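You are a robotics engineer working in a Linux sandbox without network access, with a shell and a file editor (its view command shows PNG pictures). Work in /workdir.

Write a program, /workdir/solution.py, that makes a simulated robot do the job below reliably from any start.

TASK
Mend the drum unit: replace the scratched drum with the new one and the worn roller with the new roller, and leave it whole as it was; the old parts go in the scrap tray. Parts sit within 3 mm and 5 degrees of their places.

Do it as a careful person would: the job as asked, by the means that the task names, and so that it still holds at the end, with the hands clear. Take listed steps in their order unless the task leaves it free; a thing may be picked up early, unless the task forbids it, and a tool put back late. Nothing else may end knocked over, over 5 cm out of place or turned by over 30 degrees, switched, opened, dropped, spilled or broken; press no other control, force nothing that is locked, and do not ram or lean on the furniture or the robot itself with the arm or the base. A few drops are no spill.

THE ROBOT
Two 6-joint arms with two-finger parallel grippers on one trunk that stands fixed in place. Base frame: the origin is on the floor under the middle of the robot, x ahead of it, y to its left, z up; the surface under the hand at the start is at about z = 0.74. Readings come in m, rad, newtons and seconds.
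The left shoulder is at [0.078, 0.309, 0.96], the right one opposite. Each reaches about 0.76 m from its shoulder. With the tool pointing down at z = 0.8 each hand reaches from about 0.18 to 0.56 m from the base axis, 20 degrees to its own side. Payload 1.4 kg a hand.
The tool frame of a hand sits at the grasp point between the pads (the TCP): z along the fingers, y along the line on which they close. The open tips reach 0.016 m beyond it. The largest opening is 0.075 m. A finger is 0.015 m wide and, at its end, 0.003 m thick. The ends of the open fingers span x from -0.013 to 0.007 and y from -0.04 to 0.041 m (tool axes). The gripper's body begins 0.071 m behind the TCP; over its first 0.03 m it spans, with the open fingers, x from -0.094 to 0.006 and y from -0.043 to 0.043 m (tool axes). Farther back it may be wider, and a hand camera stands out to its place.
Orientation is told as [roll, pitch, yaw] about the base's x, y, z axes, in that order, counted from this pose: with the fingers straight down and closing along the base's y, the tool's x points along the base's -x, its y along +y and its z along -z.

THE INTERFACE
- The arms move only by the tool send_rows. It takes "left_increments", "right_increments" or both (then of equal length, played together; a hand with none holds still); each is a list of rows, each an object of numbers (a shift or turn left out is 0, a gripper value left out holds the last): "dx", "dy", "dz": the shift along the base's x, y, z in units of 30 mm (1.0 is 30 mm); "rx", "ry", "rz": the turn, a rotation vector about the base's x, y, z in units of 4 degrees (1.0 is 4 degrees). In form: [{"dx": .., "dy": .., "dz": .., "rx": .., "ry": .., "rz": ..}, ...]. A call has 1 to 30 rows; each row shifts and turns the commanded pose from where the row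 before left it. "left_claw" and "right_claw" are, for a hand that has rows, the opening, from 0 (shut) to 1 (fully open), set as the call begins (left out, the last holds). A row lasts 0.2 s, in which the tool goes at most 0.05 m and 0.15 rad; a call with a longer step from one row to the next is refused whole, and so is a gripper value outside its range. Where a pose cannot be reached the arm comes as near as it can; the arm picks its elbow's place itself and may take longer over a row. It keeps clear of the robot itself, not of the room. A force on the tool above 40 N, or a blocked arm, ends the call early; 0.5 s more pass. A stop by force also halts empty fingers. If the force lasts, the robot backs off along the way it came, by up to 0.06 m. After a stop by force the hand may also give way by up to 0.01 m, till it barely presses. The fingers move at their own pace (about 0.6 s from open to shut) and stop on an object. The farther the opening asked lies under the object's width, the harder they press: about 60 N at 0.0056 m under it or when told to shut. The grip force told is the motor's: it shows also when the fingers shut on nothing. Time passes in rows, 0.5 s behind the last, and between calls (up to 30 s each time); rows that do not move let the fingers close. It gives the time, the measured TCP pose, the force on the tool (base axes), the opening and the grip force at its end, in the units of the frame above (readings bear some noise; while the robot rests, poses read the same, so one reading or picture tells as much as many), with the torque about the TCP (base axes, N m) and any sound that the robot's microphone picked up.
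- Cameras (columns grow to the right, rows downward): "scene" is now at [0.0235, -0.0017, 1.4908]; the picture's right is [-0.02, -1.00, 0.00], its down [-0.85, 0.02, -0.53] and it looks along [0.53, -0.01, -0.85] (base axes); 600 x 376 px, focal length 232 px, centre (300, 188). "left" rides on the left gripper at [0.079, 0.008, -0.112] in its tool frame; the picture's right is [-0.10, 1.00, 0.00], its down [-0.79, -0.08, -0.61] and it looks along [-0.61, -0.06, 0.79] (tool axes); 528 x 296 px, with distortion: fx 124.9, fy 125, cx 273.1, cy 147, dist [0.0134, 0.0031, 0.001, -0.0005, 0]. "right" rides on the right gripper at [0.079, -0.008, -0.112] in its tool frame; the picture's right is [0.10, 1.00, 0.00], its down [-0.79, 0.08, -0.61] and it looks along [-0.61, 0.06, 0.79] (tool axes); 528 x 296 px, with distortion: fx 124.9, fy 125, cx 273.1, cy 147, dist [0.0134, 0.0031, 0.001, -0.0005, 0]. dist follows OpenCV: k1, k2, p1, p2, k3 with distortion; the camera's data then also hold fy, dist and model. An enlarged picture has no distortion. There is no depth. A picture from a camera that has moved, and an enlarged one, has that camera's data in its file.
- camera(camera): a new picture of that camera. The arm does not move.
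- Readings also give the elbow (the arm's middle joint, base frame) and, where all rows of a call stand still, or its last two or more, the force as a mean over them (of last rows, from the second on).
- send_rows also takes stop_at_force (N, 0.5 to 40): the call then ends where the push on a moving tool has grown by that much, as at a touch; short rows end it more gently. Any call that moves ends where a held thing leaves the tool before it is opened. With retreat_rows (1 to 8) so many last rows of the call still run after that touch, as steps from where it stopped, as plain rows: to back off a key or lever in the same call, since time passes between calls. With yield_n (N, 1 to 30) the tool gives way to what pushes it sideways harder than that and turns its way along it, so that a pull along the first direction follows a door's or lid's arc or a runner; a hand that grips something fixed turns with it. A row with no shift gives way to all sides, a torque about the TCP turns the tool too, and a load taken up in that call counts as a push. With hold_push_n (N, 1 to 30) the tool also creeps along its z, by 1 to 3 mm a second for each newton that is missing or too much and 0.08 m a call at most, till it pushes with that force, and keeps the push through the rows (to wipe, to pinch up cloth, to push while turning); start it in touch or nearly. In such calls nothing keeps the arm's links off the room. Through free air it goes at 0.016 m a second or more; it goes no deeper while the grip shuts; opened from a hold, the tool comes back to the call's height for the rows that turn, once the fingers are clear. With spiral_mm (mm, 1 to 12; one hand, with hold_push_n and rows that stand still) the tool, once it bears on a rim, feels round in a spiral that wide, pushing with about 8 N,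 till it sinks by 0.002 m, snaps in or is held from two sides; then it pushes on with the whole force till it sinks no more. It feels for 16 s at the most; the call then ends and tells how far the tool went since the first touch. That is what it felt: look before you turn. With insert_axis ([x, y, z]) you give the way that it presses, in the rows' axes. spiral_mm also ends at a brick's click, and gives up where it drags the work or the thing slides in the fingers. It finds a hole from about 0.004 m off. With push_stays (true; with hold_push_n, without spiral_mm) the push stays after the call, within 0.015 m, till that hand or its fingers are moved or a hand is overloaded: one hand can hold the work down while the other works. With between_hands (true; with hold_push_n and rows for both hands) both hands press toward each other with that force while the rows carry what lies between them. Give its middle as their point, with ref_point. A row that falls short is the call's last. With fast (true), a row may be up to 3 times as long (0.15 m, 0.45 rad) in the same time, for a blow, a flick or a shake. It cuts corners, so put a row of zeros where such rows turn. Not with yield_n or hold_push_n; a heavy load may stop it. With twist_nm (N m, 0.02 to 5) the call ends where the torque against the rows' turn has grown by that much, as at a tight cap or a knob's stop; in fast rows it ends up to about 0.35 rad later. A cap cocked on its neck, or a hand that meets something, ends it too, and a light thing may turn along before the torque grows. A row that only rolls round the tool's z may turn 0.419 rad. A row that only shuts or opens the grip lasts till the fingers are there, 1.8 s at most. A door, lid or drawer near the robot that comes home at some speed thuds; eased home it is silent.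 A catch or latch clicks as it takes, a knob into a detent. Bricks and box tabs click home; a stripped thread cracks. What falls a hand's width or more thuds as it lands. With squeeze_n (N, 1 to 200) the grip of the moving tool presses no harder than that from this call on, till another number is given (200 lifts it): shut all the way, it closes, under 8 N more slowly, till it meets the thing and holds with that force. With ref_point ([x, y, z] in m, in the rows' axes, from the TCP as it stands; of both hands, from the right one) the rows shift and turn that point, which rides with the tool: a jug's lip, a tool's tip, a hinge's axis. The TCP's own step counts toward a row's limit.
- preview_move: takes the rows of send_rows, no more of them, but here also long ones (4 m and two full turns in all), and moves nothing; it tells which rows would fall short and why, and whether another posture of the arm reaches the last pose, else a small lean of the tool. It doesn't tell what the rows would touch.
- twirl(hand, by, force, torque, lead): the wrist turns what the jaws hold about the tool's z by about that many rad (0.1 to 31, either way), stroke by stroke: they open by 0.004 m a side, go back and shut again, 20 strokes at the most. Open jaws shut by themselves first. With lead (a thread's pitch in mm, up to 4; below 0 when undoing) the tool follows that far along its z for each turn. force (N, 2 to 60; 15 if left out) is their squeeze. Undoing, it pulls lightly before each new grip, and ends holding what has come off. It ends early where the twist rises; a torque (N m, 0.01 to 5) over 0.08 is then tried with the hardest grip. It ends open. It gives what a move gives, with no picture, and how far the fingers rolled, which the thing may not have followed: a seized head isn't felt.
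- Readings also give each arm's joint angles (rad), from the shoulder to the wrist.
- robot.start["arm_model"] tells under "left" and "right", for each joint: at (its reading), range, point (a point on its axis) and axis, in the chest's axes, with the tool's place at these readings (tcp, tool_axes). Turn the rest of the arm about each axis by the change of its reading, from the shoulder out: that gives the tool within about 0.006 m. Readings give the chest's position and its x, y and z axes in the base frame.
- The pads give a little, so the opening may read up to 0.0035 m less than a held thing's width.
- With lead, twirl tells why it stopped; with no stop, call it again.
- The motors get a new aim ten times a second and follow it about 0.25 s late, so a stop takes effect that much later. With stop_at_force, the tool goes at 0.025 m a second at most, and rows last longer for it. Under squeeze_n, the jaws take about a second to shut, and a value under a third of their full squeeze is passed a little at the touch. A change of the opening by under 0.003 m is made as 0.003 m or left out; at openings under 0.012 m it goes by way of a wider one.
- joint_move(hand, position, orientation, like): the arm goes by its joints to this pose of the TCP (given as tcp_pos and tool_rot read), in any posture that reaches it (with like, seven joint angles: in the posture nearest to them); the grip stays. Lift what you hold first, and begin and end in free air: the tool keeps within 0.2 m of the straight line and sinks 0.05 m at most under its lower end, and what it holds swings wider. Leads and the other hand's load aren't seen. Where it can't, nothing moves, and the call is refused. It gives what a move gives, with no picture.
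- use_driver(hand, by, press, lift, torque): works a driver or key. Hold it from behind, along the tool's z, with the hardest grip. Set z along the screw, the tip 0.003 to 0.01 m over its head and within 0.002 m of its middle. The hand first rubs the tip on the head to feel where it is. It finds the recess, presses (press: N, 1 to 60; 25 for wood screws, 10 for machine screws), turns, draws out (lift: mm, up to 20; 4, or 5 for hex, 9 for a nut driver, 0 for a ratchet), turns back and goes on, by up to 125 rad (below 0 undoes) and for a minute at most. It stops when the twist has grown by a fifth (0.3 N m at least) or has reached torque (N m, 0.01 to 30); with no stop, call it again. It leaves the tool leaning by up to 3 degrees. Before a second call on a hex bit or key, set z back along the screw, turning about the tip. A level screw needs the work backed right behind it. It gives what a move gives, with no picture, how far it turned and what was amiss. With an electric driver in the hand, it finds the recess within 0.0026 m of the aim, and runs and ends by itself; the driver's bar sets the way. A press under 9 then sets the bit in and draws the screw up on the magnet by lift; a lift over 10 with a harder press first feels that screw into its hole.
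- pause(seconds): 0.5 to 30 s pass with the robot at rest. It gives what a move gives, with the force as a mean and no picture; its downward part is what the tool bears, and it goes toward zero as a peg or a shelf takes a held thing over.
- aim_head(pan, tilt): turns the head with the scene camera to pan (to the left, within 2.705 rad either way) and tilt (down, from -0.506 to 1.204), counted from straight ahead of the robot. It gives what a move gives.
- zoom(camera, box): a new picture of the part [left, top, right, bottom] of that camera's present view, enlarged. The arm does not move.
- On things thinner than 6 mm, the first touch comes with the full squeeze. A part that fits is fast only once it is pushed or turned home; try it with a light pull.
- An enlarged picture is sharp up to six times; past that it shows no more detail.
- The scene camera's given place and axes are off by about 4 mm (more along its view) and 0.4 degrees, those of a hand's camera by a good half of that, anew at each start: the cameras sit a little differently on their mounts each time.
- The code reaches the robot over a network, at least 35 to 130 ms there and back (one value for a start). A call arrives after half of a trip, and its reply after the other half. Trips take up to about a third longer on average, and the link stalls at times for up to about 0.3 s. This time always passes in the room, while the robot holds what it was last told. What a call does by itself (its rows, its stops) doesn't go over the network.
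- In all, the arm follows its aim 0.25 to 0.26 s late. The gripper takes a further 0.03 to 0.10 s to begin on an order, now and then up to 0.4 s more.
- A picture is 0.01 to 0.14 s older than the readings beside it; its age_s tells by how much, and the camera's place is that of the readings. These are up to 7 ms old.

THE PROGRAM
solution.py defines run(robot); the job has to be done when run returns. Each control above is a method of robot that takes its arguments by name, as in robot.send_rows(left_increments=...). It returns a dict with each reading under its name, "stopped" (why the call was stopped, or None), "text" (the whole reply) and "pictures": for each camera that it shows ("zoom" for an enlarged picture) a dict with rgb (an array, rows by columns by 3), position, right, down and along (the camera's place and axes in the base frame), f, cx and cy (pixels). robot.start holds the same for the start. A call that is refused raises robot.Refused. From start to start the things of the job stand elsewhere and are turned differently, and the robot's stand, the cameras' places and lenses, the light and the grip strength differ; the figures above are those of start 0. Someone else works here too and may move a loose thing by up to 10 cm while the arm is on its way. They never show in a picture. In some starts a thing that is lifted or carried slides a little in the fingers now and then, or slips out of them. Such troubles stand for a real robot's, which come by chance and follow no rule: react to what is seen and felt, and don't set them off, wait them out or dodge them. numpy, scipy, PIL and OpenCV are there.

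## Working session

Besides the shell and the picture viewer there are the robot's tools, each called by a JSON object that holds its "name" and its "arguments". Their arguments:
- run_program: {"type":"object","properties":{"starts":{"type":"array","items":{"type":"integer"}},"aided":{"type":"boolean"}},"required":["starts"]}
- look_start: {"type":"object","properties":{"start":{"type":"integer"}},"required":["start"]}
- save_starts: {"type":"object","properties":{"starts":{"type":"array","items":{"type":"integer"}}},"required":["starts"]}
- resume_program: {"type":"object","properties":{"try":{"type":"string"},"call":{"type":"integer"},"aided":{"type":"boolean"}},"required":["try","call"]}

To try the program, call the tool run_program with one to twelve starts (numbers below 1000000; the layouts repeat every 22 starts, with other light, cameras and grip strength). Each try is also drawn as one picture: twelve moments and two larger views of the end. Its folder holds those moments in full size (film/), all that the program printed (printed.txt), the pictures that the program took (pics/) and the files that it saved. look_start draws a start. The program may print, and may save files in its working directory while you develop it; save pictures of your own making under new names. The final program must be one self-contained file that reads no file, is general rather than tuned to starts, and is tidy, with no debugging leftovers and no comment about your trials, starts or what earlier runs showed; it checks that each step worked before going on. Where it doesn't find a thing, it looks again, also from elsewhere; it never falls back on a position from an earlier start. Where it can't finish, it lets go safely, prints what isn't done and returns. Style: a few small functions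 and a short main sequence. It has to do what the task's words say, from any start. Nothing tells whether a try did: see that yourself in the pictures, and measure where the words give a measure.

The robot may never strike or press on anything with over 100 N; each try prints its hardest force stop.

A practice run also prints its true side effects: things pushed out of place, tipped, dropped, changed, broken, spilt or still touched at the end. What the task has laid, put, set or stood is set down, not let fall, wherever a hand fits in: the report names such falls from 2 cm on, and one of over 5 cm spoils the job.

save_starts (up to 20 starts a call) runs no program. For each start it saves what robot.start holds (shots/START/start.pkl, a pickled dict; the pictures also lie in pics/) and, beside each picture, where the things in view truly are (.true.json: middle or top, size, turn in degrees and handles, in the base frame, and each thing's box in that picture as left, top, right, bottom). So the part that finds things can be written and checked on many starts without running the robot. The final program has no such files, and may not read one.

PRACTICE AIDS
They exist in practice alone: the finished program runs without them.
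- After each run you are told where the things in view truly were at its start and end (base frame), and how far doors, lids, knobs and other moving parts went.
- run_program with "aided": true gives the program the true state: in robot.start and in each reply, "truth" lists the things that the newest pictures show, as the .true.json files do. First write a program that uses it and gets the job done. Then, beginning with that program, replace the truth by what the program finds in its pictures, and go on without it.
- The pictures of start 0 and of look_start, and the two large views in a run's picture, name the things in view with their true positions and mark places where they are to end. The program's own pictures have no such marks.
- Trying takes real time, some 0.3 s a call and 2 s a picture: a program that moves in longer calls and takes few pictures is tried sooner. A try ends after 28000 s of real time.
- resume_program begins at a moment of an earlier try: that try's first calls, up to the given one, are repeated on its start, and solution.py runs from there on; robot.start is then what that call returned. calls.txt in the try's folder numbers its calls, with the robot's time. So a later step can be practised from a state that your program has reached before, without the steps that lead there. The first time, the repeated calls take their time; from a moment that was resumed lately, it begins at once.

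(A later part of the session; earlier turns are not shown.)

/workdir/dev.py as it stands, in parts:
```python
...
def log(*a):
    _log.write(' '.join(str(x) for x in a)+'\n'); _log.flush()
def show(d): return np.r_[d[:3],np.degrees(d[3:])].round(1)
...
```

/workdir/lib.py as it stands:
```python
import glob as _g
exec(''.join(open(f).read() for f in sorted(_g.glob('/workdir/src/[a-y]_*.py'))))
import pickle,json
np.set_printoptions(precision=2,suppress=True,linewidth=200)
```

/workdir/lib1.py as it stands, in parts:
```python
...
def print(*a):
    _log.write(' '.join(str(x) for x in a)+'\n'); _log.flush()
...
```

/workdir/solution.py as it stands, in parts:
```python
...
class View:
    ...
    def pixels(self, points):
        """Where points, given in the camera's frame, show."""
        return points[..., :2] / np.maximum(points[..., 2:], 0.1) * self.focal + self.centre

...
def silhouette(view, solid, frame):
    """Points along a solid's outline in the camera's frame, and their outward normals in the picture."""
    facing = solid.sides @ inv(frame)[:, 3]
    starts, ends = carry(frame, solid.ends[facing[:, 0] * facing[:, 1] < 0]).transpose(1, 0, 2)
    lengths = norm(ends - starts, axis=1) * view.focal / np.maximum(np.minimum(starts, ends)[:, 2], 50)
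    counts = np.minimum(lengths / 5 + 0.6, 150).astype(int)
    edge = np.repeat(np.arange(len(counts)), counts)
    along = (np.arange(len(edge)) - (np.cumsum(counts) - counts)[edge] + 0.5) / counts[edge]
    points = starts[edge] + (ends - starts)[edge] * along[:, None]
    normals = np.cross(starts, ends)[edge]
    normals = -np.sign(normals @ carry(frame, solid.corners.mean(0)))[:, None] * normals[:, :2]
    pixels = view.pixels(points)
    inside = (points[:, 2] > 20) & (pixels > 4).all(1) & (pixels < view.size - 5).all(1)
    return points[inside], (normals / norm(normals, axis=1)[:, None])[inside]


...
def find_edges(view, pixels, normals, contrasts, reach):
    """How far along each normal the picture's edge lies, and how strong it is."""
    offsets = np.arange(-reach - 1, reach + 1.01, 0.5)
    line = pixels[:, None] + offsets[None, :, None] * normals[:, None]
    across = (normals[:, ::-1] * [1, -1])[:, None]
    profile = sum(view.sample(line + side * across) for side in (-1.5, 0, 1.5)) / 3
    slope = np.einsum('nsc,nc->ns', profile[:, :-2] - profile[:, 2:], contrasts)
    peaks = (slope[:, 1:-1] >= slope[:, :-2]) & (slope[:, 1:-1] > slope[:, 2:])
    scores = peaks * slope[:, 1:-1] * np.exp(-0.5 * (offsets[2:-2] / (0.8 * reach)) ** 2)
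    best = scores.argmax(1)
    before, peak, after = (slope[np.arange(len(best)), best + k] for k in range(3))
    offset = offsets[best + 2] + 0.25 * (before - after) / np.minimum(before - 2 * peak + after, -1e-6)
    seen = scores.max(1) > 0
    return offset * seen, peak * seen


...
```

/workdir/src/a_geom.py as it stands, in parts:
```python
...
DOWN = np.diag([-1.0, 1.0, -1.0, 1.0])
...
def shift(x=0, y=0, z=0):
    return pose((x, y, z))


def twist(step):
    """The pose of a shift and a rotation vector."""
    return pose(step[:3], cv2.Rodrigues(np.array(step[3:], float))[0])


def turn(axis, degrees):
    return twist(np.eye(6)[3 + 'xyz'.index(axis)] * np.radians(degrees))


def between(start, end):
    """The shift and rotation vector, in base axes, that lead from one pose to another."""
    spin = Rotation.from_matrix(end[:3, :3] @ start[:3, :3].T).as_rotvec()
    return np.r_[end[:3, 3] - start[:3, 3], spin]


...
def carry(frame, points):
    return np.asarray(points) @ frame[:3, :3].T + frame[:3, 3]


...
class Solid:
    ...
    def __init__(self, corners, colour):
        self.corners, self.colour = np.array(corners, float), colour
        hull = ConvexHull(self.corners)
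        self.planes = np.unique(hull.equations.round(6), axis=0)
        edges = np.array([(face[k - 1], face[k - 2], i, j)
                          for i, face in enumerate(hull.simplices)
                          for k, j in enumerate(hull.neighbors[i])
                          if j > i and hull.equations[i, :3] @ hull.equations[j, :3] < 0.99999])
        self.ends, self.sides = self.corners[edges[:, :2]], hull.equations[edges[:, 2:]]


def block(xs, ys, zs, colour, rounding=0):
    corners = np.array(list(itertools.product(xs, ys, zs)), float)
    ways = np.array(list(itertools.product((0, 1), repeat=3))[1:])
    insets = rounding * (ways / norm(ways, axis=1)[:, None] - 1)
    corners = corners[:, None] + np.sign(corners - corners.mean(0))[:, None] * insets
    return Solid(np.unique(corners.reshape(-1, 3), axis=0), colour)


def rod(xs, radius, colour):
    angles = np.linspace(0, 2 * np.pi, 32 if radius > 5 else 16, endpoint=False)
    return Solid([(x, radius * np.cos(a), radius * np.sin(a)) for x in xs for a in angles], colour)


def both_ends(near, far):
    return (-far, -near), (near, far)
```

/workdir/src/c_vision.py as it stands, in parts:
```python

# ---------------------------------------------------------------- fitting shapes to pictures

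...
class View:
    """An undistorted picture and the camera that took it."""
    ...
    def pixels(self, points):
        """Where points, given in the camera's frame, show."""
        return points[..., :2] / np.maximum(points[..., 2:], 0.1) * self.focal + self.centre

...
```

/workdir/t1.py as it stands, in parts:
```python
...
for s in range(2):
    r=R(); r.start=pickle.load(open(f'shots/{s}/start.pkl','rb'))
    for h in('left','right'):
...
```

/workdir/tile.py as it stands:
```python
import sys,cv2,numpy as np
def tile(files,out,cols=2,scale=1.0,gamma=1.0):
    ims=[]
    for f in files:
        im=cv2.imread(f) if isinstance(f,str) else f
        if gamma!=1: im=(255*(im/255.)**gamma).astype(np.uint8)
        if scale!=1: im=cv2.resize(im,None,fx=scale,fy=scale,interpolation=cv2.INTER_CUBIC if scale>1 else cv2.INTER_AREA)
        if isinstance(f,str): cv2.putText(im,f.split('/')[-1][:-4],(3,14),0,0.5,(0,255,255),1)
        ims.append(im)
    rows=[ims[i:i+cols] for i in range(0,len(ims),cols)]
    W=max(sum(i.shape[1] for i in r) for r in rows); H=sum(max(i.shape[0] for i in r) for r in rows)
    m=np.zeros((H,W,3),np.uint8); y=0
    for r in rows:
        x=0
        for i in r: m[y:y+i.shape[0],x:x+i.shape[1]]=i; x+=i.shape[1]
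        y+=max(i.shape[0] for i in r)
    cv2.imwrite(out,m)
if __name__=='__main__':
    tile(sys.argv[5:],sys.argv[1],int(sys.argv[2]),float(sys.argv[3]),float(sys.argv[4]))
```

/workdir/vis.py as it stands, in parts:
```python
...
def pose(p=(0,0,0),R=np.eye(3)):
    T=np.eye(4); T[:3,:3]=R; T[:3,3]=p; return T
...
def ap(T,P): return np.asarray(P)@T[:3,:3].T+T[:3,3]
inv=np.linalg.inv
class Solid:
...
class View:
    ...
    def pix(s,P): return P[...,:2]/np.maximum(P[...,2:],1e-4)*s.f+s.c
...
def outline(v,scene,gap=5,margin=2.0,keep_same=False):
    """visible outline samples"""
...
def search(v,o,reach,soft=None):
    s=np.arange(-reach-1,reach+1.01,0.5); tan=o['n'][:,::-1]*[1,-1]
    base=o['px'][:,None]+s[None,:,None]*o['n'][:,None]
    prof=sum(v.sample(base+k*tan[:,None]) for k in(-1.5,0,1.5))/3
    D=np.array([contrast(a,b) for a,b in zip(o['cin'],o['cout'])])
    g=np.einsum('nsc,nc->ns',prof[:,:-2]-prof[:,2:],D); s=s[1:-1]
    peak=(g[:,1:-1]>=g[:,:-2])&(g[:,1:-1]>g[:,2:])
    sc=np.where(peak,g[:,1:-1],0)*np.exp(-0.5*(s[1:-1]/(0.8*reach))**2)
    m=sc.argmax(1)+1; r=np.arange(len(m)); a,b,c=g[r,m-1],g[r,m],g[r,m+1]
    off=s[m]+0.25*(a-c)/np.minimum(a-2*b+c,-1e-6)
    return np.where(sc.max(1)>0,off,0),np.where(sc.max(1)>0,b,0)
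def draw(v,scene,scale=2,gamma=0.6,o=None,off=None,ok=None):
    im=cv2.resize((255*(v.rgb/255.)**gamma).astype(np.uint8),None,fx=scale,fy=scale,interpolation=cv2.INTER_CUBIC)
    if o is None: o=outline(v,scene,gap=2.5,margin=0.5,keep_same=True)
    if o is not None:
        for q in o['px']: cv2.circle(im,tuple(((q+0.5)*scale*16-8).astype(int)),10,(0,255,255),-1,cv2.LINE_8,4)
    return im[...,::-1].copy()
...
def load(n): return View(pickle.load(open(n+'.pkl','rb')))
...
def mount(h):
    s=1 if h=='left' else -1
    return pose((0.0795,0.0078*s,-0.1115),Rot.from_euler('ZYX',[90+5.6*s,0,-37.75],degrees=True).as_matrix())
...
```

```bash
cd /workdir && ls src && cat > t2.py <<'E'
from vis import *
from tile import tile
import glob
P0=dict(xf0=7,xb0=-9,yi0=0,yo0=2.5,xf1=7,xb1=-22,yi1=0,yo1=7,xm0=5,xm1=5)
def spec(p,gap):
    return [np.array([(x,s*(gap/2+y),z) for z,k in((16,'0'),(-6,'1')) for x,y in((p['xf'+k],p['yi'+k]),(p['xb'+k],p['yi'+k]),(p['xm'+k],p['yo'+k]),(p['xb'+k]+2,p['yo'+k]))],float) for s in(-1,1)]
def rest(gap):
    return [Solid([(x,s*(gap/2+y),z) for z,xb,th in((-4,-24,9),(-45,-54,26)) for x in(xb,10) for y in(-2,th)],'hand',False) for s in(-1,1)]
V={h:[load(f'runs/006_start0/{h}{t}{g}') for t,g in(('',100),('t',66),('t',33),('t',16),('',66))] for h in('left','right')}
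p=dict(P0); X={h:np.zeros(3) for h in V}; free=[k for k in P0 if k not in('xf0',)]
for it,reach in enumerate((20,15,10,8,6,5,4,3,3,3)):
    fr=free if it>2 else []; n=6+len(fr); H=np.zeros((n,n)); b=np.zeros(n); ims=[]; rs=[]
    for hi,h in enumerate(V):
        for v in V[h]:
            gap=v.p['state'][h+'_finger_gap']*1000; base=spec(p,gap); S=[Solid(a,'black') for a in base]
            Tm=lambda x:inv(pose(x)@mount(h)); T=Tm(X[h]); sc=[(s,T) for s in S+rest(gap)]
            o=outline(v,sc,gap=2.5); off,st=search(v,o,reach)
            lerp=lambda A:np.array([A[k][i]*(1-t)+A[k][j]*t for k,i,j,t in zip(o['k'],o['i'],o['j'],o['t'])])/1000
            P=lerp(base); f=lambda T,P:(v.pix(ap(T,P))*o['n']).sum(1); f0=f(T,P); J=np.zeros((len(P),n))
            for a in range(3): J[:,3*hi+a]=(f(Tm(X[h]+np.eye(3)[a]*1e-5),P)-f0)/1e-5
            for a,k in enumerate(fr): J[:,6+a]=f(T,lerp(spec({**p,k:p[k]+1},gap)))-f0
            w=(st>3)/(1+(off/(0.3*reach))**2)**2/max(0.3*reach,1)**2; H+=J.T@(J*w[:,None]); b+=J.T@(w*off); rs.append(np.median(abs(off)))
            ims.append(draw(v,sc,1,o=o))
        H[3*hi:3*hi+3,3*hi:3*hi+3]+=np.eye(3)/0.003**2; b[3*hi:3*hi+3]-=X[h]/0.003**2
    for a,k in enumerate(fr): H[6+a,6+a]+=1/4; b[6+a]-=(p[k]-P0[k])/4
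    d=np.linalg.solve(H,b)
    for hi,h in enumerate(V): X[h]=X[h]+d[3*hi:3*hi+3]
    for a,k in enumerate(fr): p[k]+=d[6+a]
print({k:round(float(x),1) for k,x in p.items()},{h:x*1000 for h,x in X.items()},np.round(rs,2))
tile([ims[i] for i in(0,1,2,5,6,7)],'v/a.png',3)
E
python3 t2.py
```

```text
a_geom.py
b_parts.py
c_vision.py
d_arm.py
{'xf0': 7.0, 'xb0': -3.8, 'yi0': 0.1, 'yo0': 2.8, 'xf1': 7.7, 'xb1': -22.5, 'yi1': 0.0, 'yo1': 6.9, 'xm0': 7.4, 'xm1': 7.3} {'left': array([ 0.5 , -0.74,  3.7 ]), 'right': array([ 0.95, -1.6 , -0.91])} [0.18 0.14 0.23 0.12 0.22 0.12 0.15 0.19 0.15 0.15]
```

View /workdir/v/a.png

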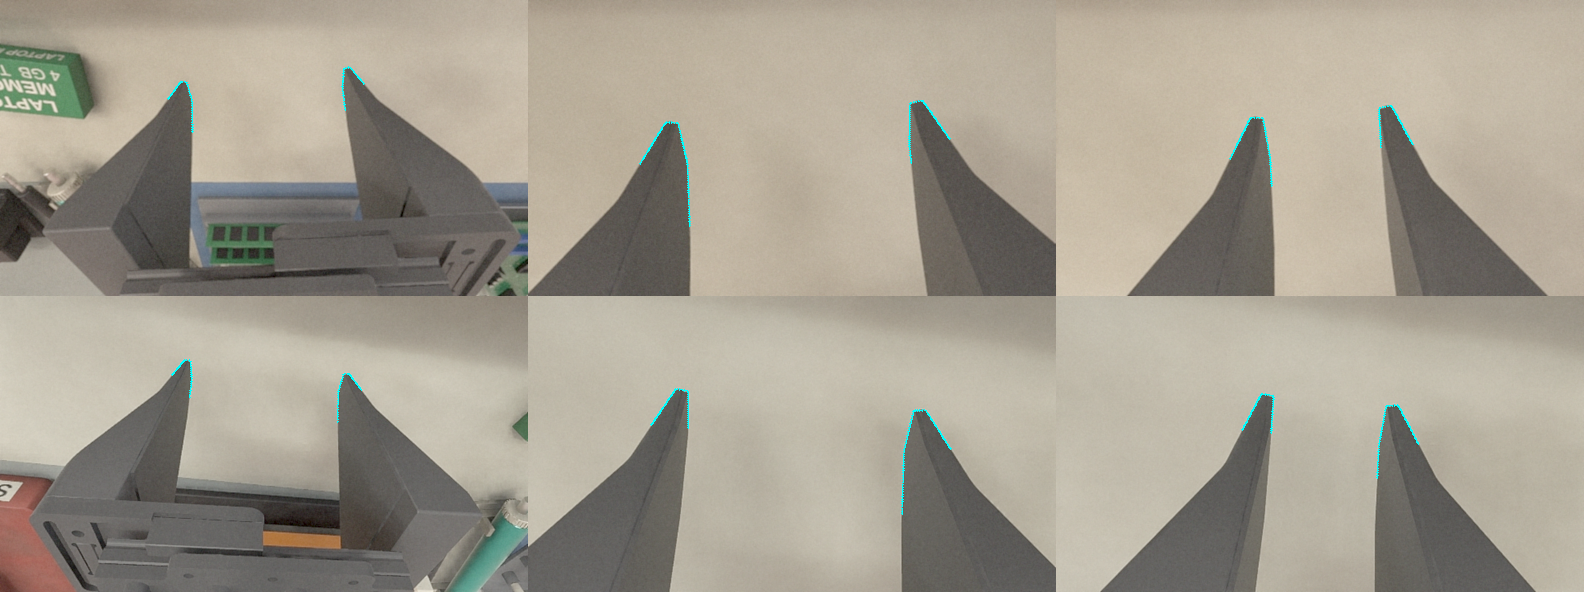

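```bash
cd /workdir && cat > t3.py <<'E'
from lib import *
from tile import tile
ims=[]
for s in range(22):
    st=pickle.load(open(f'shots/{s}/start.pkl','rb')); v=View(st['pictures']['scene'])
    X,Y=np.meshgrid(np.arange(780,100,-3.),np.arange(560,-520,-3.),indexing='ij')
    P=carry(inv(v.camera.pose),np.stack([X,Y,X*0+740],-1)); px=v.pixels(P).astype(np.float32)
    im=cv2.remap(v.rgb,px[...,0],px[...,1],cv2.INTER_LINEAR)[...,::-1].copy()
    cv2.putText(im,str(s),(3,15),0,0.5,(0,255,255),1); ims.append(im)
ims+=[ims[0]*0]*3
cv2.imwrite('v/a.png',np.vstack([np.hstack(ims[i:i+5]) for i in range(0,25,5)]))
E
python3 t3.py
```

```text
(no output)
```

View /workdir/v/a.png

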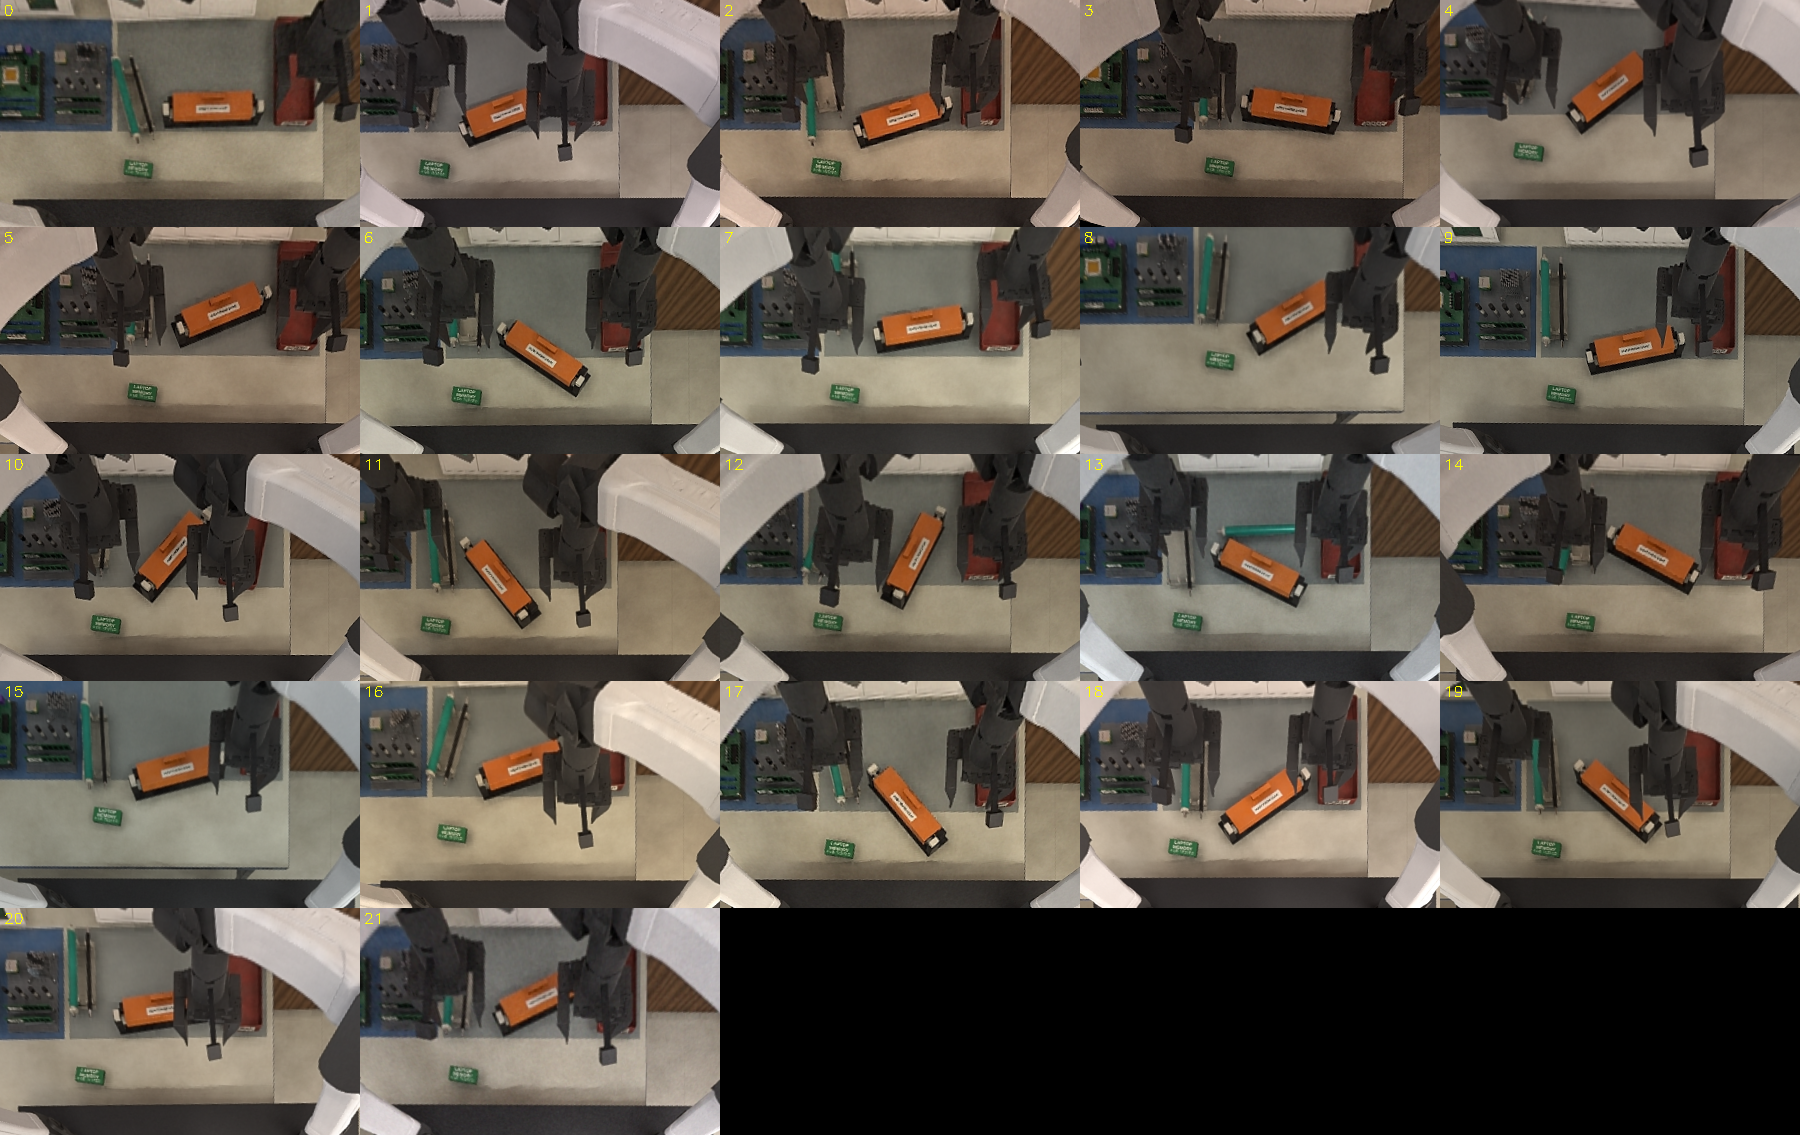

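```bash
cd /workdir && python3 - <<'E'
s=open('src/a_geom.py').read()
s=s.replace('''        self.ends, self.sides = self.corners[edges[:, :2]], hull.equations[edges[:, 2:]]
''','''        self.ends, self.sides = self.corners[edges[:, :2]], hull.equations[edges[:, 2:]]
        self.low, self.high = self.corners.min(0), self.corners.max(0)
''')
s=s.replace('''def both_ends(near, far):
    return (-far, -near), (near, far)
''','''def both_ends(near, far):
    return (-far, -near), (near, far)


class Body:
    """Solids at a pose, which is given relative to the body that they ride on, if any."""

    def __init__(self, solids, local, parent=None):
        self.solids, self.local, self.parent = solids, local, parent
        self.match = 0

    @property
    def pose(self):
        return self.local if self.parent is None else self.parent.pose @ self.local

    @property
    def corners(self):
        return carry(self.pose, np.vstack([solid.corners for solid in self.solids]))

    def rides(self, other):
        return self is other or (self.parent is not None and self.parent.rides(other))

    def attach(self, parent):
        self.local, self.parent = self.pose if parent is None else inv(parent.pose) @ self.pose, parent

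    def distance(self, points):
        """How near any of the points comes to the boxes round the solids."""
        points = carry(inv(self.pose), points)
        return min(norm(np.maximum(np.maximum(solid.low - points, points - solid.high), 0), axis=1).min()
                   for solid in self.solids)
''')
open('src/a_geom.py','w').write(s)
E
cat > src/b_parts.py <<'E'

# ---------------------------------------------------------------- the things

HOUSING = [
    block((-139, 139), (-38.5, 39), (0, 8.2), 'black', 1.5),
    block((-125, 125), (9.2, 39), (5, 34.5), 'black', 3),
    block((-30, 30), (18.2, 34.3), (34.4, 34.6), 'white'),
    block((-105, 105), (7.7, 10.2), (27.7, 30.8), 'amber'),
    *[block(xs, (-33, -5), (7, 60), 'black') for xs in both_ends(135, 139)],
    *[block(xs, ys, (7, 60), 'black') for xs in both_ends(119.5, 135) for ys in ((-33, -23.5), (-14.5, -5))],
    *[block(xs, (16.3, 29.5), (34, 45), 'black') for xs in both_ends(66.5, 93.5)]]
GUARD = [
    block((-108, 108), (-47.3, 15.4), (-9, -6.7), 'orange'),
    block((-108, 108), (-47.3, -45), (-33.7, -8), 'orange'),
    block((-108, 108), (7.8, 15.4), (-23.4, -8), 'orange'),
    block((-29, 29), (-7, 7), (-9, 7), 'orange', 2),
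    block((-45, 45), (-40.3, -20.2), (-6.8, -6.6), 'white'),
    *[block(xs, (9, 14), (-33.7, -23), 'orange') for xs in both_ends(70.5, 89.5)]]
CLIP = [
    block((-7.1, 7.1), (-12.1, 12.1), (-7.4, 7.4), 'ivory', 2),
    block((-5.5, 5.5), (-3.8, 3.8), (-17.6, -7), 'ivory')]
DRUM = [
    rod((-110, 110), 12, 'teal'),
    *[rod(xs, 11.9, 'ivory') for xs in both_ends(110, 118)],
    *[rod(xs, 3.4, 'steel') for xs in both_ends(118, 133.5)]]
PINS = [rod(xs, 2.2, 'steel') for xs in both_ends(113, 133.5)]
NEW_ROLLER = [rod((-113, 113), 6, 'rubber'), *PINS]
WORN_ROLLER = [rod((-113, 113), 6, 'grey'), *PINS]
TRAY = [Solid([(x + 10 * np.cos(a), y + 10 * np.sin(a), z) for x in (-140, 140) for y in (-45, 45)
               for a in np.radians(range(0, 360, 30)) for z in (0, 32)], 'red')]
STAND = [block((-300, 170), (-450, 450), (0, 900), 'robot')]


class Part(Body):
    """A part of the unit.

    seat is its place in the housing, entry how far it travels into that place, and snaps
    whether it is held there by a push fit. It is gripped across widths (along its y, and its x if
    there are two) with the fingertips depth below its origin.
    """

    def __init__(self, name, solids, seat, entry, widths, depth, snaps=False):
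        super().__init__(solids, seat)
        self.name, self.seat, self.entry = name, seat, entry
        self.widths, self.depth, self.snaps = widths, depth, snaps
        self.round = len(widths) == 1
        self.foot = -min(solid.low[2] for solid in solids)


def guard_part():
    return Part('guard', GUARD, shift(0, 11.5, 69), 10, (14, 58), 5.2, snaps=True)


def clip_part(end):
    return Part('clip', CLIP, shift(128 * end, -19, 67.1), 10.5, (24.2, 14.2), 5.5, snaps=True)


def drum_part(name):
    return Part(name, DRUM, shift(0, -19, 44), 28, (24,), 9)


def roller_part(name, solids):
    return Part(name, solids, shift(0, -19, 26), 36.5, (12,), 5)

E
cat > src/c_vision.py <<'E'

# ---------------------------------------------------------------- fitting shapes to pictures

COLOURS = {'ground': (112, 114, 104), 'black': (38, 36, 38), 'rubber': (25, 24, 25), 'grey': (115, 112, 100),
           'white': (205, 198, 182), 'ivory': (190, 182, 165), 'steel': (140, 128, 120), 'amber': (110, 85, 35),
           'orange': (205, 105, 35), 'teal': (25, 125, 100), 'red': (115, 35, 32)}
HUES = {'orange': (1, -0.3, -0.7), 'red': (1, -0.6, -0.6), 'teal': (-1, 0.65, 0.35)}
PALE = {'ground', 'grey', 'ivory', 'steel'}
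COARSE, FINE = (22, 15, 10, 7, 5, 3, 2, 1.5), (6, 4, 3, 2, 1.5, 1)


class View:
    """An undistorted picture and the body of the camera that took it."""

    def __init__(self, picture, camera):
        self.rgb, self.focal, self.camera = picture['rgb'], picture['f'], camera
        self.centre = np.array([picture['cx'], picture['cy']]) - 0.5
        self.size = np.array(self.rgb.shape[1::-1])
        self.image = cv2.GaussianBlur(self.rgb.astype(np.float32), (0, 0), 0.8)

    def pixels(self, points):
        """Where points, given in the camera's frame, show."""
        return points[..., :2] / np.maximum(points[..., 2:], 0.1) * self.focal + self.centre

    def rays(self, pixels):
        return np.c_[(pixels - self.centre) / self.focal, np.ones(len(pixels))]

    def sample(self, pixels):
        pixels = pixels.astype(np.float32)
        return cv2.remap(self.image, pixels[..., 0], pixels[..., 1], cv2.INTER_LINEAR,
                         borderMode=cv2.BORDER_REPLICATE)

    def pieces(self, bodies):
        """The solids of the bodies, each with its pose in the camera's frame."""
        frames = [inv(self.camera.pose) @ body.pose for body in bodies]
        return [(solid, frame) for body, frame in zip(bodies, frames) for solid in body.solids]


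def first_met(pieces, rays):
    """For each ray of a camera, the number of the nearest piece on it, or -1. The robot counts a little larger."""
    nearest, which = np.full(len(rays), np.inf), np.full(len(rays), -1)
    for number, (solid, frame) in enumerate(pieces):
        normals = solid.planes[:, :3] @ frame[:3, :3].T
        slopes = rays @ normals.T + 1e-12
        depths = (normals @ frame[:3, 3] - solid.planes[:, 3] + 2 * (solid.colour == 'robot')) / slopes
        entry = np.where(slopes < 0, depths, 0).max(1)
        met = (entry > 0) & (entry < np.where(slopes > 0, depths, np.inf).min(1)) & (entry < nearest)
        nearest[met], which[met] = entry[met], number
    return which


def silhouette(view, solid, frame):
    """Points along a solid's outline in the camera's frame, and their outward normals in the picture."""
    facing = solid.sides @ inv(frame)[:, 3]
    starts, ends = carry(frame, solid.ends[facing[:, 0] * facing[:, 1] < 0]).transpose(1, 0, 2)
    lengths = norm(ends - starts, axis=1) * view.focal / np.maximum(np.minimum(starts, ends)[:, 2], 50)
    counts = np.minimum(lengths / 4 + 0.6, 120).astype(int)
    edge = np.repeat(np.arange(len(counts)), counts)
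    along = (np.arange(len(edge)) - (np.cumsum(counts) - counts)[edge] + 0.5) / counts[edge]
    points = starts[edge] + (ends - starts)[edge] * along[:, None]
    normals = np.cross(starts, ends)[edge]
    normals = -np.sign(normals @ carry(frame, solid.corners.mean(0)))[:, None] * normals[:, :2]
    pixels = view.pixels(points)
    inside = (points[:, 2] > 20) & (pixels > 4).all(1) & (pixels < view.size - 5).all(1)
    return points[inside], (normals / norm(normals, axis=1)[:, None])[inside]


def contrast(inner, outer):
    """The direction in colour along which one side of an edge stands out, and whether it may also go the other way."""
    step = np.subtract(COLOURS[inner], COLOURS[outer])
    for name, hue in HUES.items():
        if name in (inner, outer) and {inner, outer} != {'teal', 'black'}:
            step = np.multiply(hue, 1 if name == inner else -1)
            break
    either = {inner, outer} <= PALE or {inner, outer} == {'black', 'rubber'}
    return np.r_[np.ones(3) / 3 ** 0.5 if either else step / norm(step), either]


def outline(view, subjects, others):
    """The edges of the subjects that a view should show: their points, normals, contrasts and owners."""
    found = [silhouette(view, *piece) for piece in view.pieces(subjects)]
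    piece = np.repeat(np.arange(len(found)), [len(points) for points, _ in found])
    points, normals = (np.vstack(part) for part in zip(*found))
    pieces = view.pieces([*subjects, *others])
    colours = np.array([solid.colour for solid, _ in pieces] + ['ground'])
    owners = np.array([number for number, body in enumerate(subjects) for _ in body.solids])
    pixels = np.vstack([view.pixels(points) + side * normals for side in (-2, 2)])
    inner, outer = first_met(pieces, view.rays(pixels)).reshape(2, -1)
    shown = (inner == piece) & (colours[outer] != 'robot') & (colours[outer] != colours[piece])
    pairs = list(zip(colours[piece[shown]], colours[outer[shown]]))
    table = {pair: contrast(*pair) for pair in set(pairs)}
    return points[shown], normals[shown], np.array([table[pair] for pair in pairs]), owners[piece[shown]]


def find_edges(view, pixels, normals, contrasts, reach):
    """How far along each normal the picture's edge lies, and how strong it is."""
    offsets = np.arange(-reach - 1, reach + 1.01, 0.5)
    line = pixels[:, None] + offsets[None, :, None] * normals[:, None]
    across = (normals[:, ::-1] * [1, -1])[:, None]
    profile = sum(view.sample(line + side * across) for side in (-1.5, 0, 1.5)) / 3
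    slope = np.einsum('nsc,nc->ns', profile[:, :-2] - profile[:, 2:], contrasts[:, :3])
    slope = np.where(contrasts[:, 3:], abs(slope), slope)
    peaks = (slope[:, 1:-1] >= slope[:, :-2]) & (slope[:, 1:-1] > slope[:, 2:])
    scores = peaks * slope[:, 1:-1] * np.exp(-0.5 * (offsets[2:-2] / (0.8 * reach)) ** 2)
    best = scores.argmax(1)
    before, peak, after = (slope[np.arange(len(best)), best + k] for k in range(3))
    offset = offsets[best + 2] + 0.25 * (before - after) / np.minimum(before - 2 * peak + after, -1e-6)
    seen = scores.max(1) > 0
    return offset * seen, peak * seen


def pixel_slopes(view, points, normals, body):
    """How far edge points move along their normals as they follow a body's shifts and turns."""
    frame = inv(view.camera.pose) @ body.pose
    gradient = np.c_[normals, -(normals * points[:, :2]).sum(1) / points[:, 2]] * view.focal / points[:, 2:]
    gradient = gradient @ frame[:3, :3]
    return np.c_[gradient, np.cross(carry(inv(frame), points), gradient)]


def fit(views, subjects, others, doubts, reaches):
    """Move the bodies in doubt till the subjects' outlines lie on the edges in the views.

    doubts gives for each such body how far it may be off along (mm) and about (degrees) its own axes.
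    Each round looks for edges within the next of the reaches (mm). The other bodies only hide things.
    Each subject's match becomes the share of its outline that was found.
    """
    spread = (np.array(list(doubts.values())) * np.r_[1, 1, 1, np.radians([1, 1, 1])]).ravel() + 1e-6
    change = np.zeros(len(spread))
    for reach in reaches:
        matrix, vector, tally = np.diag(spread ** -2), -change / spread ** 2, np.zeros((len(subjects), 2))
        for view in views:
            points, normals, contrasts, owners = outline(view, subjects, others)
            scale = view.focal / np.median(points[:, 2]) if len(points) else np.inf
            if reach * scale > 45:
                continue
            window = max(round(reach * scale), 3)
            offset, strength = find_edges(view, view.pixels(points), normals, contrasts, window)
            weight = (strength > 3) / (1 + (offset / (0.3 * window)) ** 2) ** 2 / (0.5 * window) ** 2
            slopes = np.hstack([pixel_slopes(view, points, normals, body) * np.array(
                [subject.rides(body) - view.camera.rides(body) for subject in subjects])[owners, None]
                for body in doubts])
            matrix += slopes.T @ (slopes * weight[:, None])
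            vector += slopes.T @ (offset * weight)
            found = (strength > 3) & (abs(offset) < max(1.2, 0.5 * scale))
            np.add.at(tally, owners, np.c_[found, np.ones(len(found))])
        step = np.linalg.solve(matrix, vector)
        change += step
        for body, part in zip(doubts, step.reshape(-1, 6)):
            body.local = body.local @ twist(part)
    for subject, (found, sought) in zip(subjects, tally):
        subject.match = found / (sought + 8)


# ---------------------------------------------------------------- searching pictures

def top_view(view, centre, extent, height, cell=2.0):
    """The view laid flat on a level plane; gives its colours and the (x, y) of each cell."""
    xs, ys = (np.arange(-size, size, cell) + middle for middle, size in zip(centre, extent))
    grid = np.stack(np.meshgrid(xs, ys, [height], indexing='ij'), -1)[:, :, 0]
    pixels = view.pixels(carry(inv(view.camera.pose), grid))
    return view.sample(pixels), grid[..., :2]


def likeness(image, colour):
    """How strongly each pixel leans towards a colour."""
    total = image.sum(-1) + 30
    if colour in HUES:
        return (image @ np.array(HUES[colour], np.float32)) / total
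    return np.log(total) * (1 if colour in PALE else -1)


def bars(scores, grid, length, width, count):
    """The best places (x, y, heading) for a bar that stands out from its surroundings in a map of scores."""
    cell, side = grid[1, 0, 0] - grid[0, 0, 0], int(np.hypot(*scores.shape))
    long, wide, found = round(length / cell), round(width / cell), []
    for angle in np.arange(0, 180, max(3, 400 / length)):
        warp = cv2.getRotationMatrix2D((scores.shape[1] / 2, scores.shape[0] / 2), -angle, 1)
        warp[:, 2] += (side - np.array(scores.shape[::-1])) / 2
        turned = cv2.warpAffine(scores, warp, (side, side), borderMode=cv2.BORDER_REPLICATE)
        along, across = cv2.blur(turned, (3, long)), cv2.blur(turned, (wide, 3))
        flanks = np.maximum(*(np.roll(along, way * (wide // 2 + 3), 1) for way in (-1, 1)))
        ends = sum(np.roll(across, way * (long // 2 + 3), 0) for way in (-1, 1)) / 2
        response = cv2.blur(turned, (wide, long)) - 0.85 * flanks - 0.15 * ends
        rows, columns = np.nonzero(response == cv2.dilate(response, np.ones((long | 1, 2 * wide + 1))))
        cells = np.c_[columns, rows, np.ones(len(rows))] @ cv2.invertAffineTransform(warp).T
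        found += [(response[row, column], *(grid[0, 0] + spot[::-1] * cell), angle)
                  for row, column, spot in zip(rows, columns, cells)
                  if (spot > 0).all() and (spot < scores.shape[::-1]).all()]
    best = []
    for _, x, y, angle in sorted(found, reverse=True):
        if len(best) < count and all(np.hypot(x - other[0], y - other[1]) > max(width, length / 6) for other in best):
            best.append((x, y, angle))
    return best

E
cat > src/d_arm.py <<'E'

# ---------------------------------------------------------------- the arms

def finger(side, sections, colour):
    """A finger from its cross-sections (z, back edge, thickness)."""
    return [Solid([(x, side * y, z) for z, back, thick in pair for x in (back, 7.3) for y in (0, thick)], colour)
            for pair in zip(sections, sections[1:])]


def skin(solids, spacing):
    """Points spread along the edges of solids."""
    return np.vstack([np.linspace(start, end, int(norm(end - start) / spacing) + 2)
                      for solid in solids for start, end in solid.ends])


FINGER_SECTIONS = (16, -4, 2.8), (-6, -22, 6.9), (-45, -56, 22), (-71, -82, 28)
FINGERS = {side: finger(side, FINGER_SECTIONS, 'robot') for side in (-1, 1)}
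PALM = [block((-94, 7), (-45, 45), (-101, -60), 'robot'), block((-80, -8), (-36, 36), (-205, -100), 'robot'),
        block((74, 104), (-22, 22), (-138, -108), 'robot'), block((-8, 75), (-12, 12), (-130, -116), 'robot')]
FINGER_SKIN, PALM_SKIN = skin(FINGERS[1], 5), skin(PALM, 12)
UPPER_ARM, FOREARM, WRIST = 264.0, 252.2, 74.0
LINKS = [block((-40, length + 40), (-40, 40), (-40, 40), 'robot') for length in (UPPER_ARM, FOREARM, WRIST)]
LINK_SKINS = [skin([link], 20) for link in LINKS]
TOOL = shift(44, 0, 166.3)
JOINT_LIMITS = np.array([(-2.5, 2.5), (-3.1, 0.48), (0.26, 2.8), (-1.29, 1.77), (-1.53, 1.53), (-2.05, 2.05)])
STILL = np.zeros(6)


def camera_pose(picture):
    axes = Rotation.from_matrix(np.c_[picture['right'], picture['down'], picture['along']])
    return pose(np.array(picture['position']) * 1000, axes.as_matrix())


class Arm:
    """One arm. Its hand is where the motors say, corrected by what its camera has shown."""

    def __init__(self, robot, name, readings):
        self.robot, self.name, self.readings = robot, name, readings
        self.side = 1 if name == 'left' else -1
        self.base = np.array(readings['chest position']) * 1000 + (60, 300 * self.side, 0)
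        self.home = shift(250, 420 * self.side, 980) @ DOWN
        self.place_error, self.joint_error = np.zeros(3), np.zeros(6)
        self.hand = Body(PALM, self.told)
        self.camera = Body([], inv(self.told) @ camera_pose(robot.start['pictures'][name]), self.hand)
        self.has_looked = False

    def read(self, what):
        return self.readings[f'{self.name}_{what}']

    @property
    def told(self):
        axes = Rotation.from_euler('xyz', self.read('tool_rot')).as_matrix()
        return pose(np.array(self.read('tcp_pos')) * 1000, axes) @ DOWN

    @property
    def pose(self):
        return pose(self.place_error) @ self.forward(self.joints(self.told) + self.joint_error)

    @property
    def gap(self):
        return self.read('finger_gap') * 1000

    def learn(self):
        """Correct the readings so that they give the hand's fitted pose."""
        for _ in range(3):
            joints = self.joints(self.told) + self.joint_error
            turns = [between(self.forward(joints), self.forward(joints + 0.01 * row))[3:] for row in np.eye(6)[3:]]
            self.joint_error[3:] += 0.01 * np.linalg.solve(np.transpose(turns), between(self.pose, self.hand.pose)[3:])
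            self.place_error += between(self.pose, self.hand.pose)[:3]

    def joints(self, target):
        """The six joint angles that reach a pose."""
        wrist = pose(-self.base) @ target @ inv(TOOL)
        swing = np.arctan2(wrist[1, 3], wrist[0, 3])
        wrist = shift(-20) @ turn('z', -np.degrees(swing)) @ wrist
        pitch = np.arctan2(-wrist[2, 2], wrist[0, 2])
        out, down = wrist[0, 3] - WRIST * np.cos(pitch), -wrist[2, 3] - WRIST * np.sin(pitch)
        stretch = (out ** 2 + down ** 2 - UPPER_ARM ** 2 - FOREARM ** 2) / (2 * UPPER_ARM * FOREARM)
        bend = np.arccos(np.clip(stretch, -1, 1))
        lift = np.arctan2(down, out) - np.arctan2(FOREARM * np.sin(bend), UPPER_ARM + FOREARM * np.cos(bend))
        return np.array([swing, lift, bend, pitch - lift - bend, np.arcsin(wrist[1, 2]),
                         np.arctan2(wrist[1, 0], wrist[1, 1])])

    def frames(self, joints):
        """The poses of the three links and of the tool."""
        swing, lift, bend, pitch, side, roll = np.degrees(joints)
        upper = pose(self.base) @ turn('z', swing) @ shift(20) @ turn('y', lift)
        fore = upper @ shift(UPPER_ARM) @ turn('y', bend)
        wrist = fore @ shift(FOREARM) @ turn('y', pitch)
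        return upper, fore, wrist, wrist @ shift(WRIST) @ turn('z', side) @ turn('y', 90) @ turn('z', roll) @ TOOL

    def forward(self, joints):
        return self.frames(joints)[-1]

    def motors(self, target):
        """What the motors read with the hand truly at a pose."""
        return self.joints(pose(-self.place_error) @ target) - self.joint_error

    def margin(self, target):
        """How far (rad) the joints stay from their limits at a pose."""
        joints = self.motors(target)
        return min((joints - JOINT_LIMITS[:, 0]).min(), (JOINT_LIMITS[:, 1] - joints).min())

    def bodies(self, frame=None):
        """The palm, fingers and links, as they are or with the hand at another pose."""
        hand = self.hand if frame is None else Body(PALM, frame)
        return [hand, *(Body(solids, shift(y=side * self.gap / 2), hand) for side, solids in FINGERS.items()),
                *(Body([solid], link) for solid, link in zip(LINKS, self.frames(self.joints(hand.pose))))]

    def skin(self, frame):
        """Points on the palm and links with the hand at a pose."""
        links = zip(self.frames(self.joints(frame)), LINK_SKINS)
        return np.vstack([carry(frame, PALM_SKIN), *(carry(*link) for link in list(links)[1:])])

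    def send(self, steps, gap=None, **options):
        """Play steps of the tool; gives the last reply."""
        rows = [dict(zip(('dx', 'dy', 'dz', 'rx', 'ry', 'rz'), [*step[:3] / 30, *np.degrees(step[3:]) / 4]))
                for step in steps]
        if gap is not None:
            options[self.name + '_claw'] = float(np.clip(gap / 75, 0, 1))
        for first in range(0, len(rows), 30):
            reply = self.robot.send_rows(**{self.name + '_increments': rows[first:first + 30]}, **options)
            self.readings.update(reply)
            if reply['stopped']:
                break
        self.hand.local = self.pose
        return reply

    def way(self, target):
        return between(self.told, self.forward(self.motors(target)))

    def step(self, change, pace=25, after=(), **options):
        """Move straight by a shift and turn, at most pace mm a row."""
        change = np.r_[change, STILL][:6]
        count = int(max(norm(change[:3]) / pace, norm(change[3:]) / 0.12)) + 1
        return self.send([change / count] * count + list(after), **options)

    def go(self, target, **options):
        return self.step(self.way(target), **options)

    def settle(self, target, **options):
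        """Move to a pose and shake the friction out of the joints with a fading wiggle."""
        sway = np.r_[2, 2, 2, np.radians([0.6, 0.6, 0.6])]
        return self.go(target, after=np.diff([0, 1, -0.7, 0.5, -0.35, 0, 0])[:, None] * sway, **options)

    def travel(self, target, **options):
        """Move to a pose with all joints turning evenly."""
        start, end = self.joints(self.told), self.motors(target)
        path = [self.forward(joints) for joints in np.linspace(start, end, int(abs(end - start).max() / 0.06) + 2)]
        return self.send([between(*pair) for pair in zip(path, path[1:])], **options)

    def grip(self, gap, **options):
        return self.send([STILL], gap, **options)

    def force(self):
        """The upward force on the tool."""
        return self.read('wrist_force')[2]

E
python3 - <<'E'
import pickle
s=pickle.load(open('/workdir/shots/0/start.pkl','rb'))
for k,p in s['pictures'].items(): print(k,{a:b for a,b in p.items() if a!='rgb'})
E
grep -n "mean\|F \[" /workdir/runs/010_start0/log.txt | sed -n 8,22p
```

```text
scene {'position': array([ 0.0235, -0.0017,  1.4908]), 'right': array([-0.024 , -0.9997,  0.    ]), 'down': array([-0.8487,  0.0203, -0.5286]), 'along': array([ 0.5284, -0.0127, -0.8489]), 'f': 231.5, 'cx': 300.0, 'cy': 188.0, 'age_s': 0.039}
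right {'position': array([ 0.2455, -0.2318,  1.1054]), 'right': array([-0.0994,  0.9951,  0.0045]), 'down': array([0.7861, 0.0758, 0.6134]), 'along': array([ 0.6101,  0.0645, -0.7897]), 'f': 124.9, 'cx': 273.1, 'cy': 147.0, 'fy': 125.0, 'dist': array([ 0.0134,  0.0031,  0.001 , -0.0005,  0.    ]), 'model': 'radial', 'age_s': 0.046}
left {'position': array([0.1985, 0.4438, 1.0751]), 'right': array([0.0941, 0.9955, 0.0114]), 'down': array([ 0.785 , -0.0813,  0.6141]), 'along': array([ 0.6123, -0.0489, -0.7891]), 'f': 124.9, 'cx': 273.1, 'cy': 147.0, 'fy': 125.0, 'dist': array([ 0.0134,  0.0031,  0.001 , -0.0005,  0.    ]), 'model': 'radial', 'age_s': 0.041}
10:#13  r t 110.9 p [415.8 -76.7 872.3] rpy [19.9 -0.2  0.3] F [-3.1, -0.5, -1.0] g 0.0 44.3 
12:#15  r t 112.1 p [408.1 -70.9 823.4] rpy [19.5  1.3 -3. ] F [3.1, 1.0, 0.2] g 0.0 44.3 
14:#17  r t 114.0 p [407.1 -71.2 811.2] rpy [19.1  1.3 -3.9] F [-2.6, -3.64, 10.65] g 0.0 44.5 
15:#18  r t 115.2 p [406.2 -70.7 808.8] rpy [19.8  1.9 -4.1] F [0.47, -8.06, 26.19] g 0.0 44.8 
16:#19  l t 116.0 p [416.5  41.2 836.2] rpy [  1.9 -17.  -93.6] F [0.3, -1.0, 1.0] g 49.6 0.0 
18:#21  l t 116.8 p [417.9  44.5 822.6] rpy [ -0.3 -18.6 -95.1] F [-1.9, 1.7, 0.4] g 49.6 0.0 
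20:#23  l t 118.2 p [417.2  44.9 822.5] rpy [ -0.7 -18.4 -95. ] F [-2.37, 1.36, 0.92] g 23.0 59.9 
21:#24  l t 119.6 p [416.8  44.9 823. ] rpy [ -0.6 -18.4 -95.1] F [3.38, -1.63, -3.97] g 23.0 59.6 
24:#26  l t 121.1 p [417.1  45.6 827.2] rpy [ -0.5 -18.4 -95.1] F [-0.4, 0.21, -1.73] g 23.0 59.8 ['heard: pop']
27:#28  l t 122.5 p [417.3  45.4 832.2] rpy [ -0.2 -18.5 -95.2] F [0.58, 0.26, -1.39] g 23.0 60.2 
30:#30  l t 124.0 p [416.4  45.4 835.9] rpy [ -0.4 -18.4 -95.2] F [0.32, 0.01, -2.19] g 23.0 59.8 
33:#32  l t 125.4 p [417.1  45.1 839.6] rpy [ -0.3 -18.5 -95.2] F [-0.78, 0.6, -0.99] g 23.0 59.8 
36:#34  l t 126.5 p [418.1  46.1 860. ] rpy [ -0.3 -18.4 -95.1] F [-2.5, 0.7, -2.1] g 23.0 59.6 
37:#35  r t 127.4 p [408.  -68.4 841.7] rpy [18.8  1.  -3.8] F [6.1, 1.9, -1.4] g 0.0 44.3 
38:#37  l t 129.7 p [327.2  46.5 850.1] rpy [ -0.6 -18.6 -95.4] F [4.3, -4.2, -1.1] g 23.0 59.8 
```

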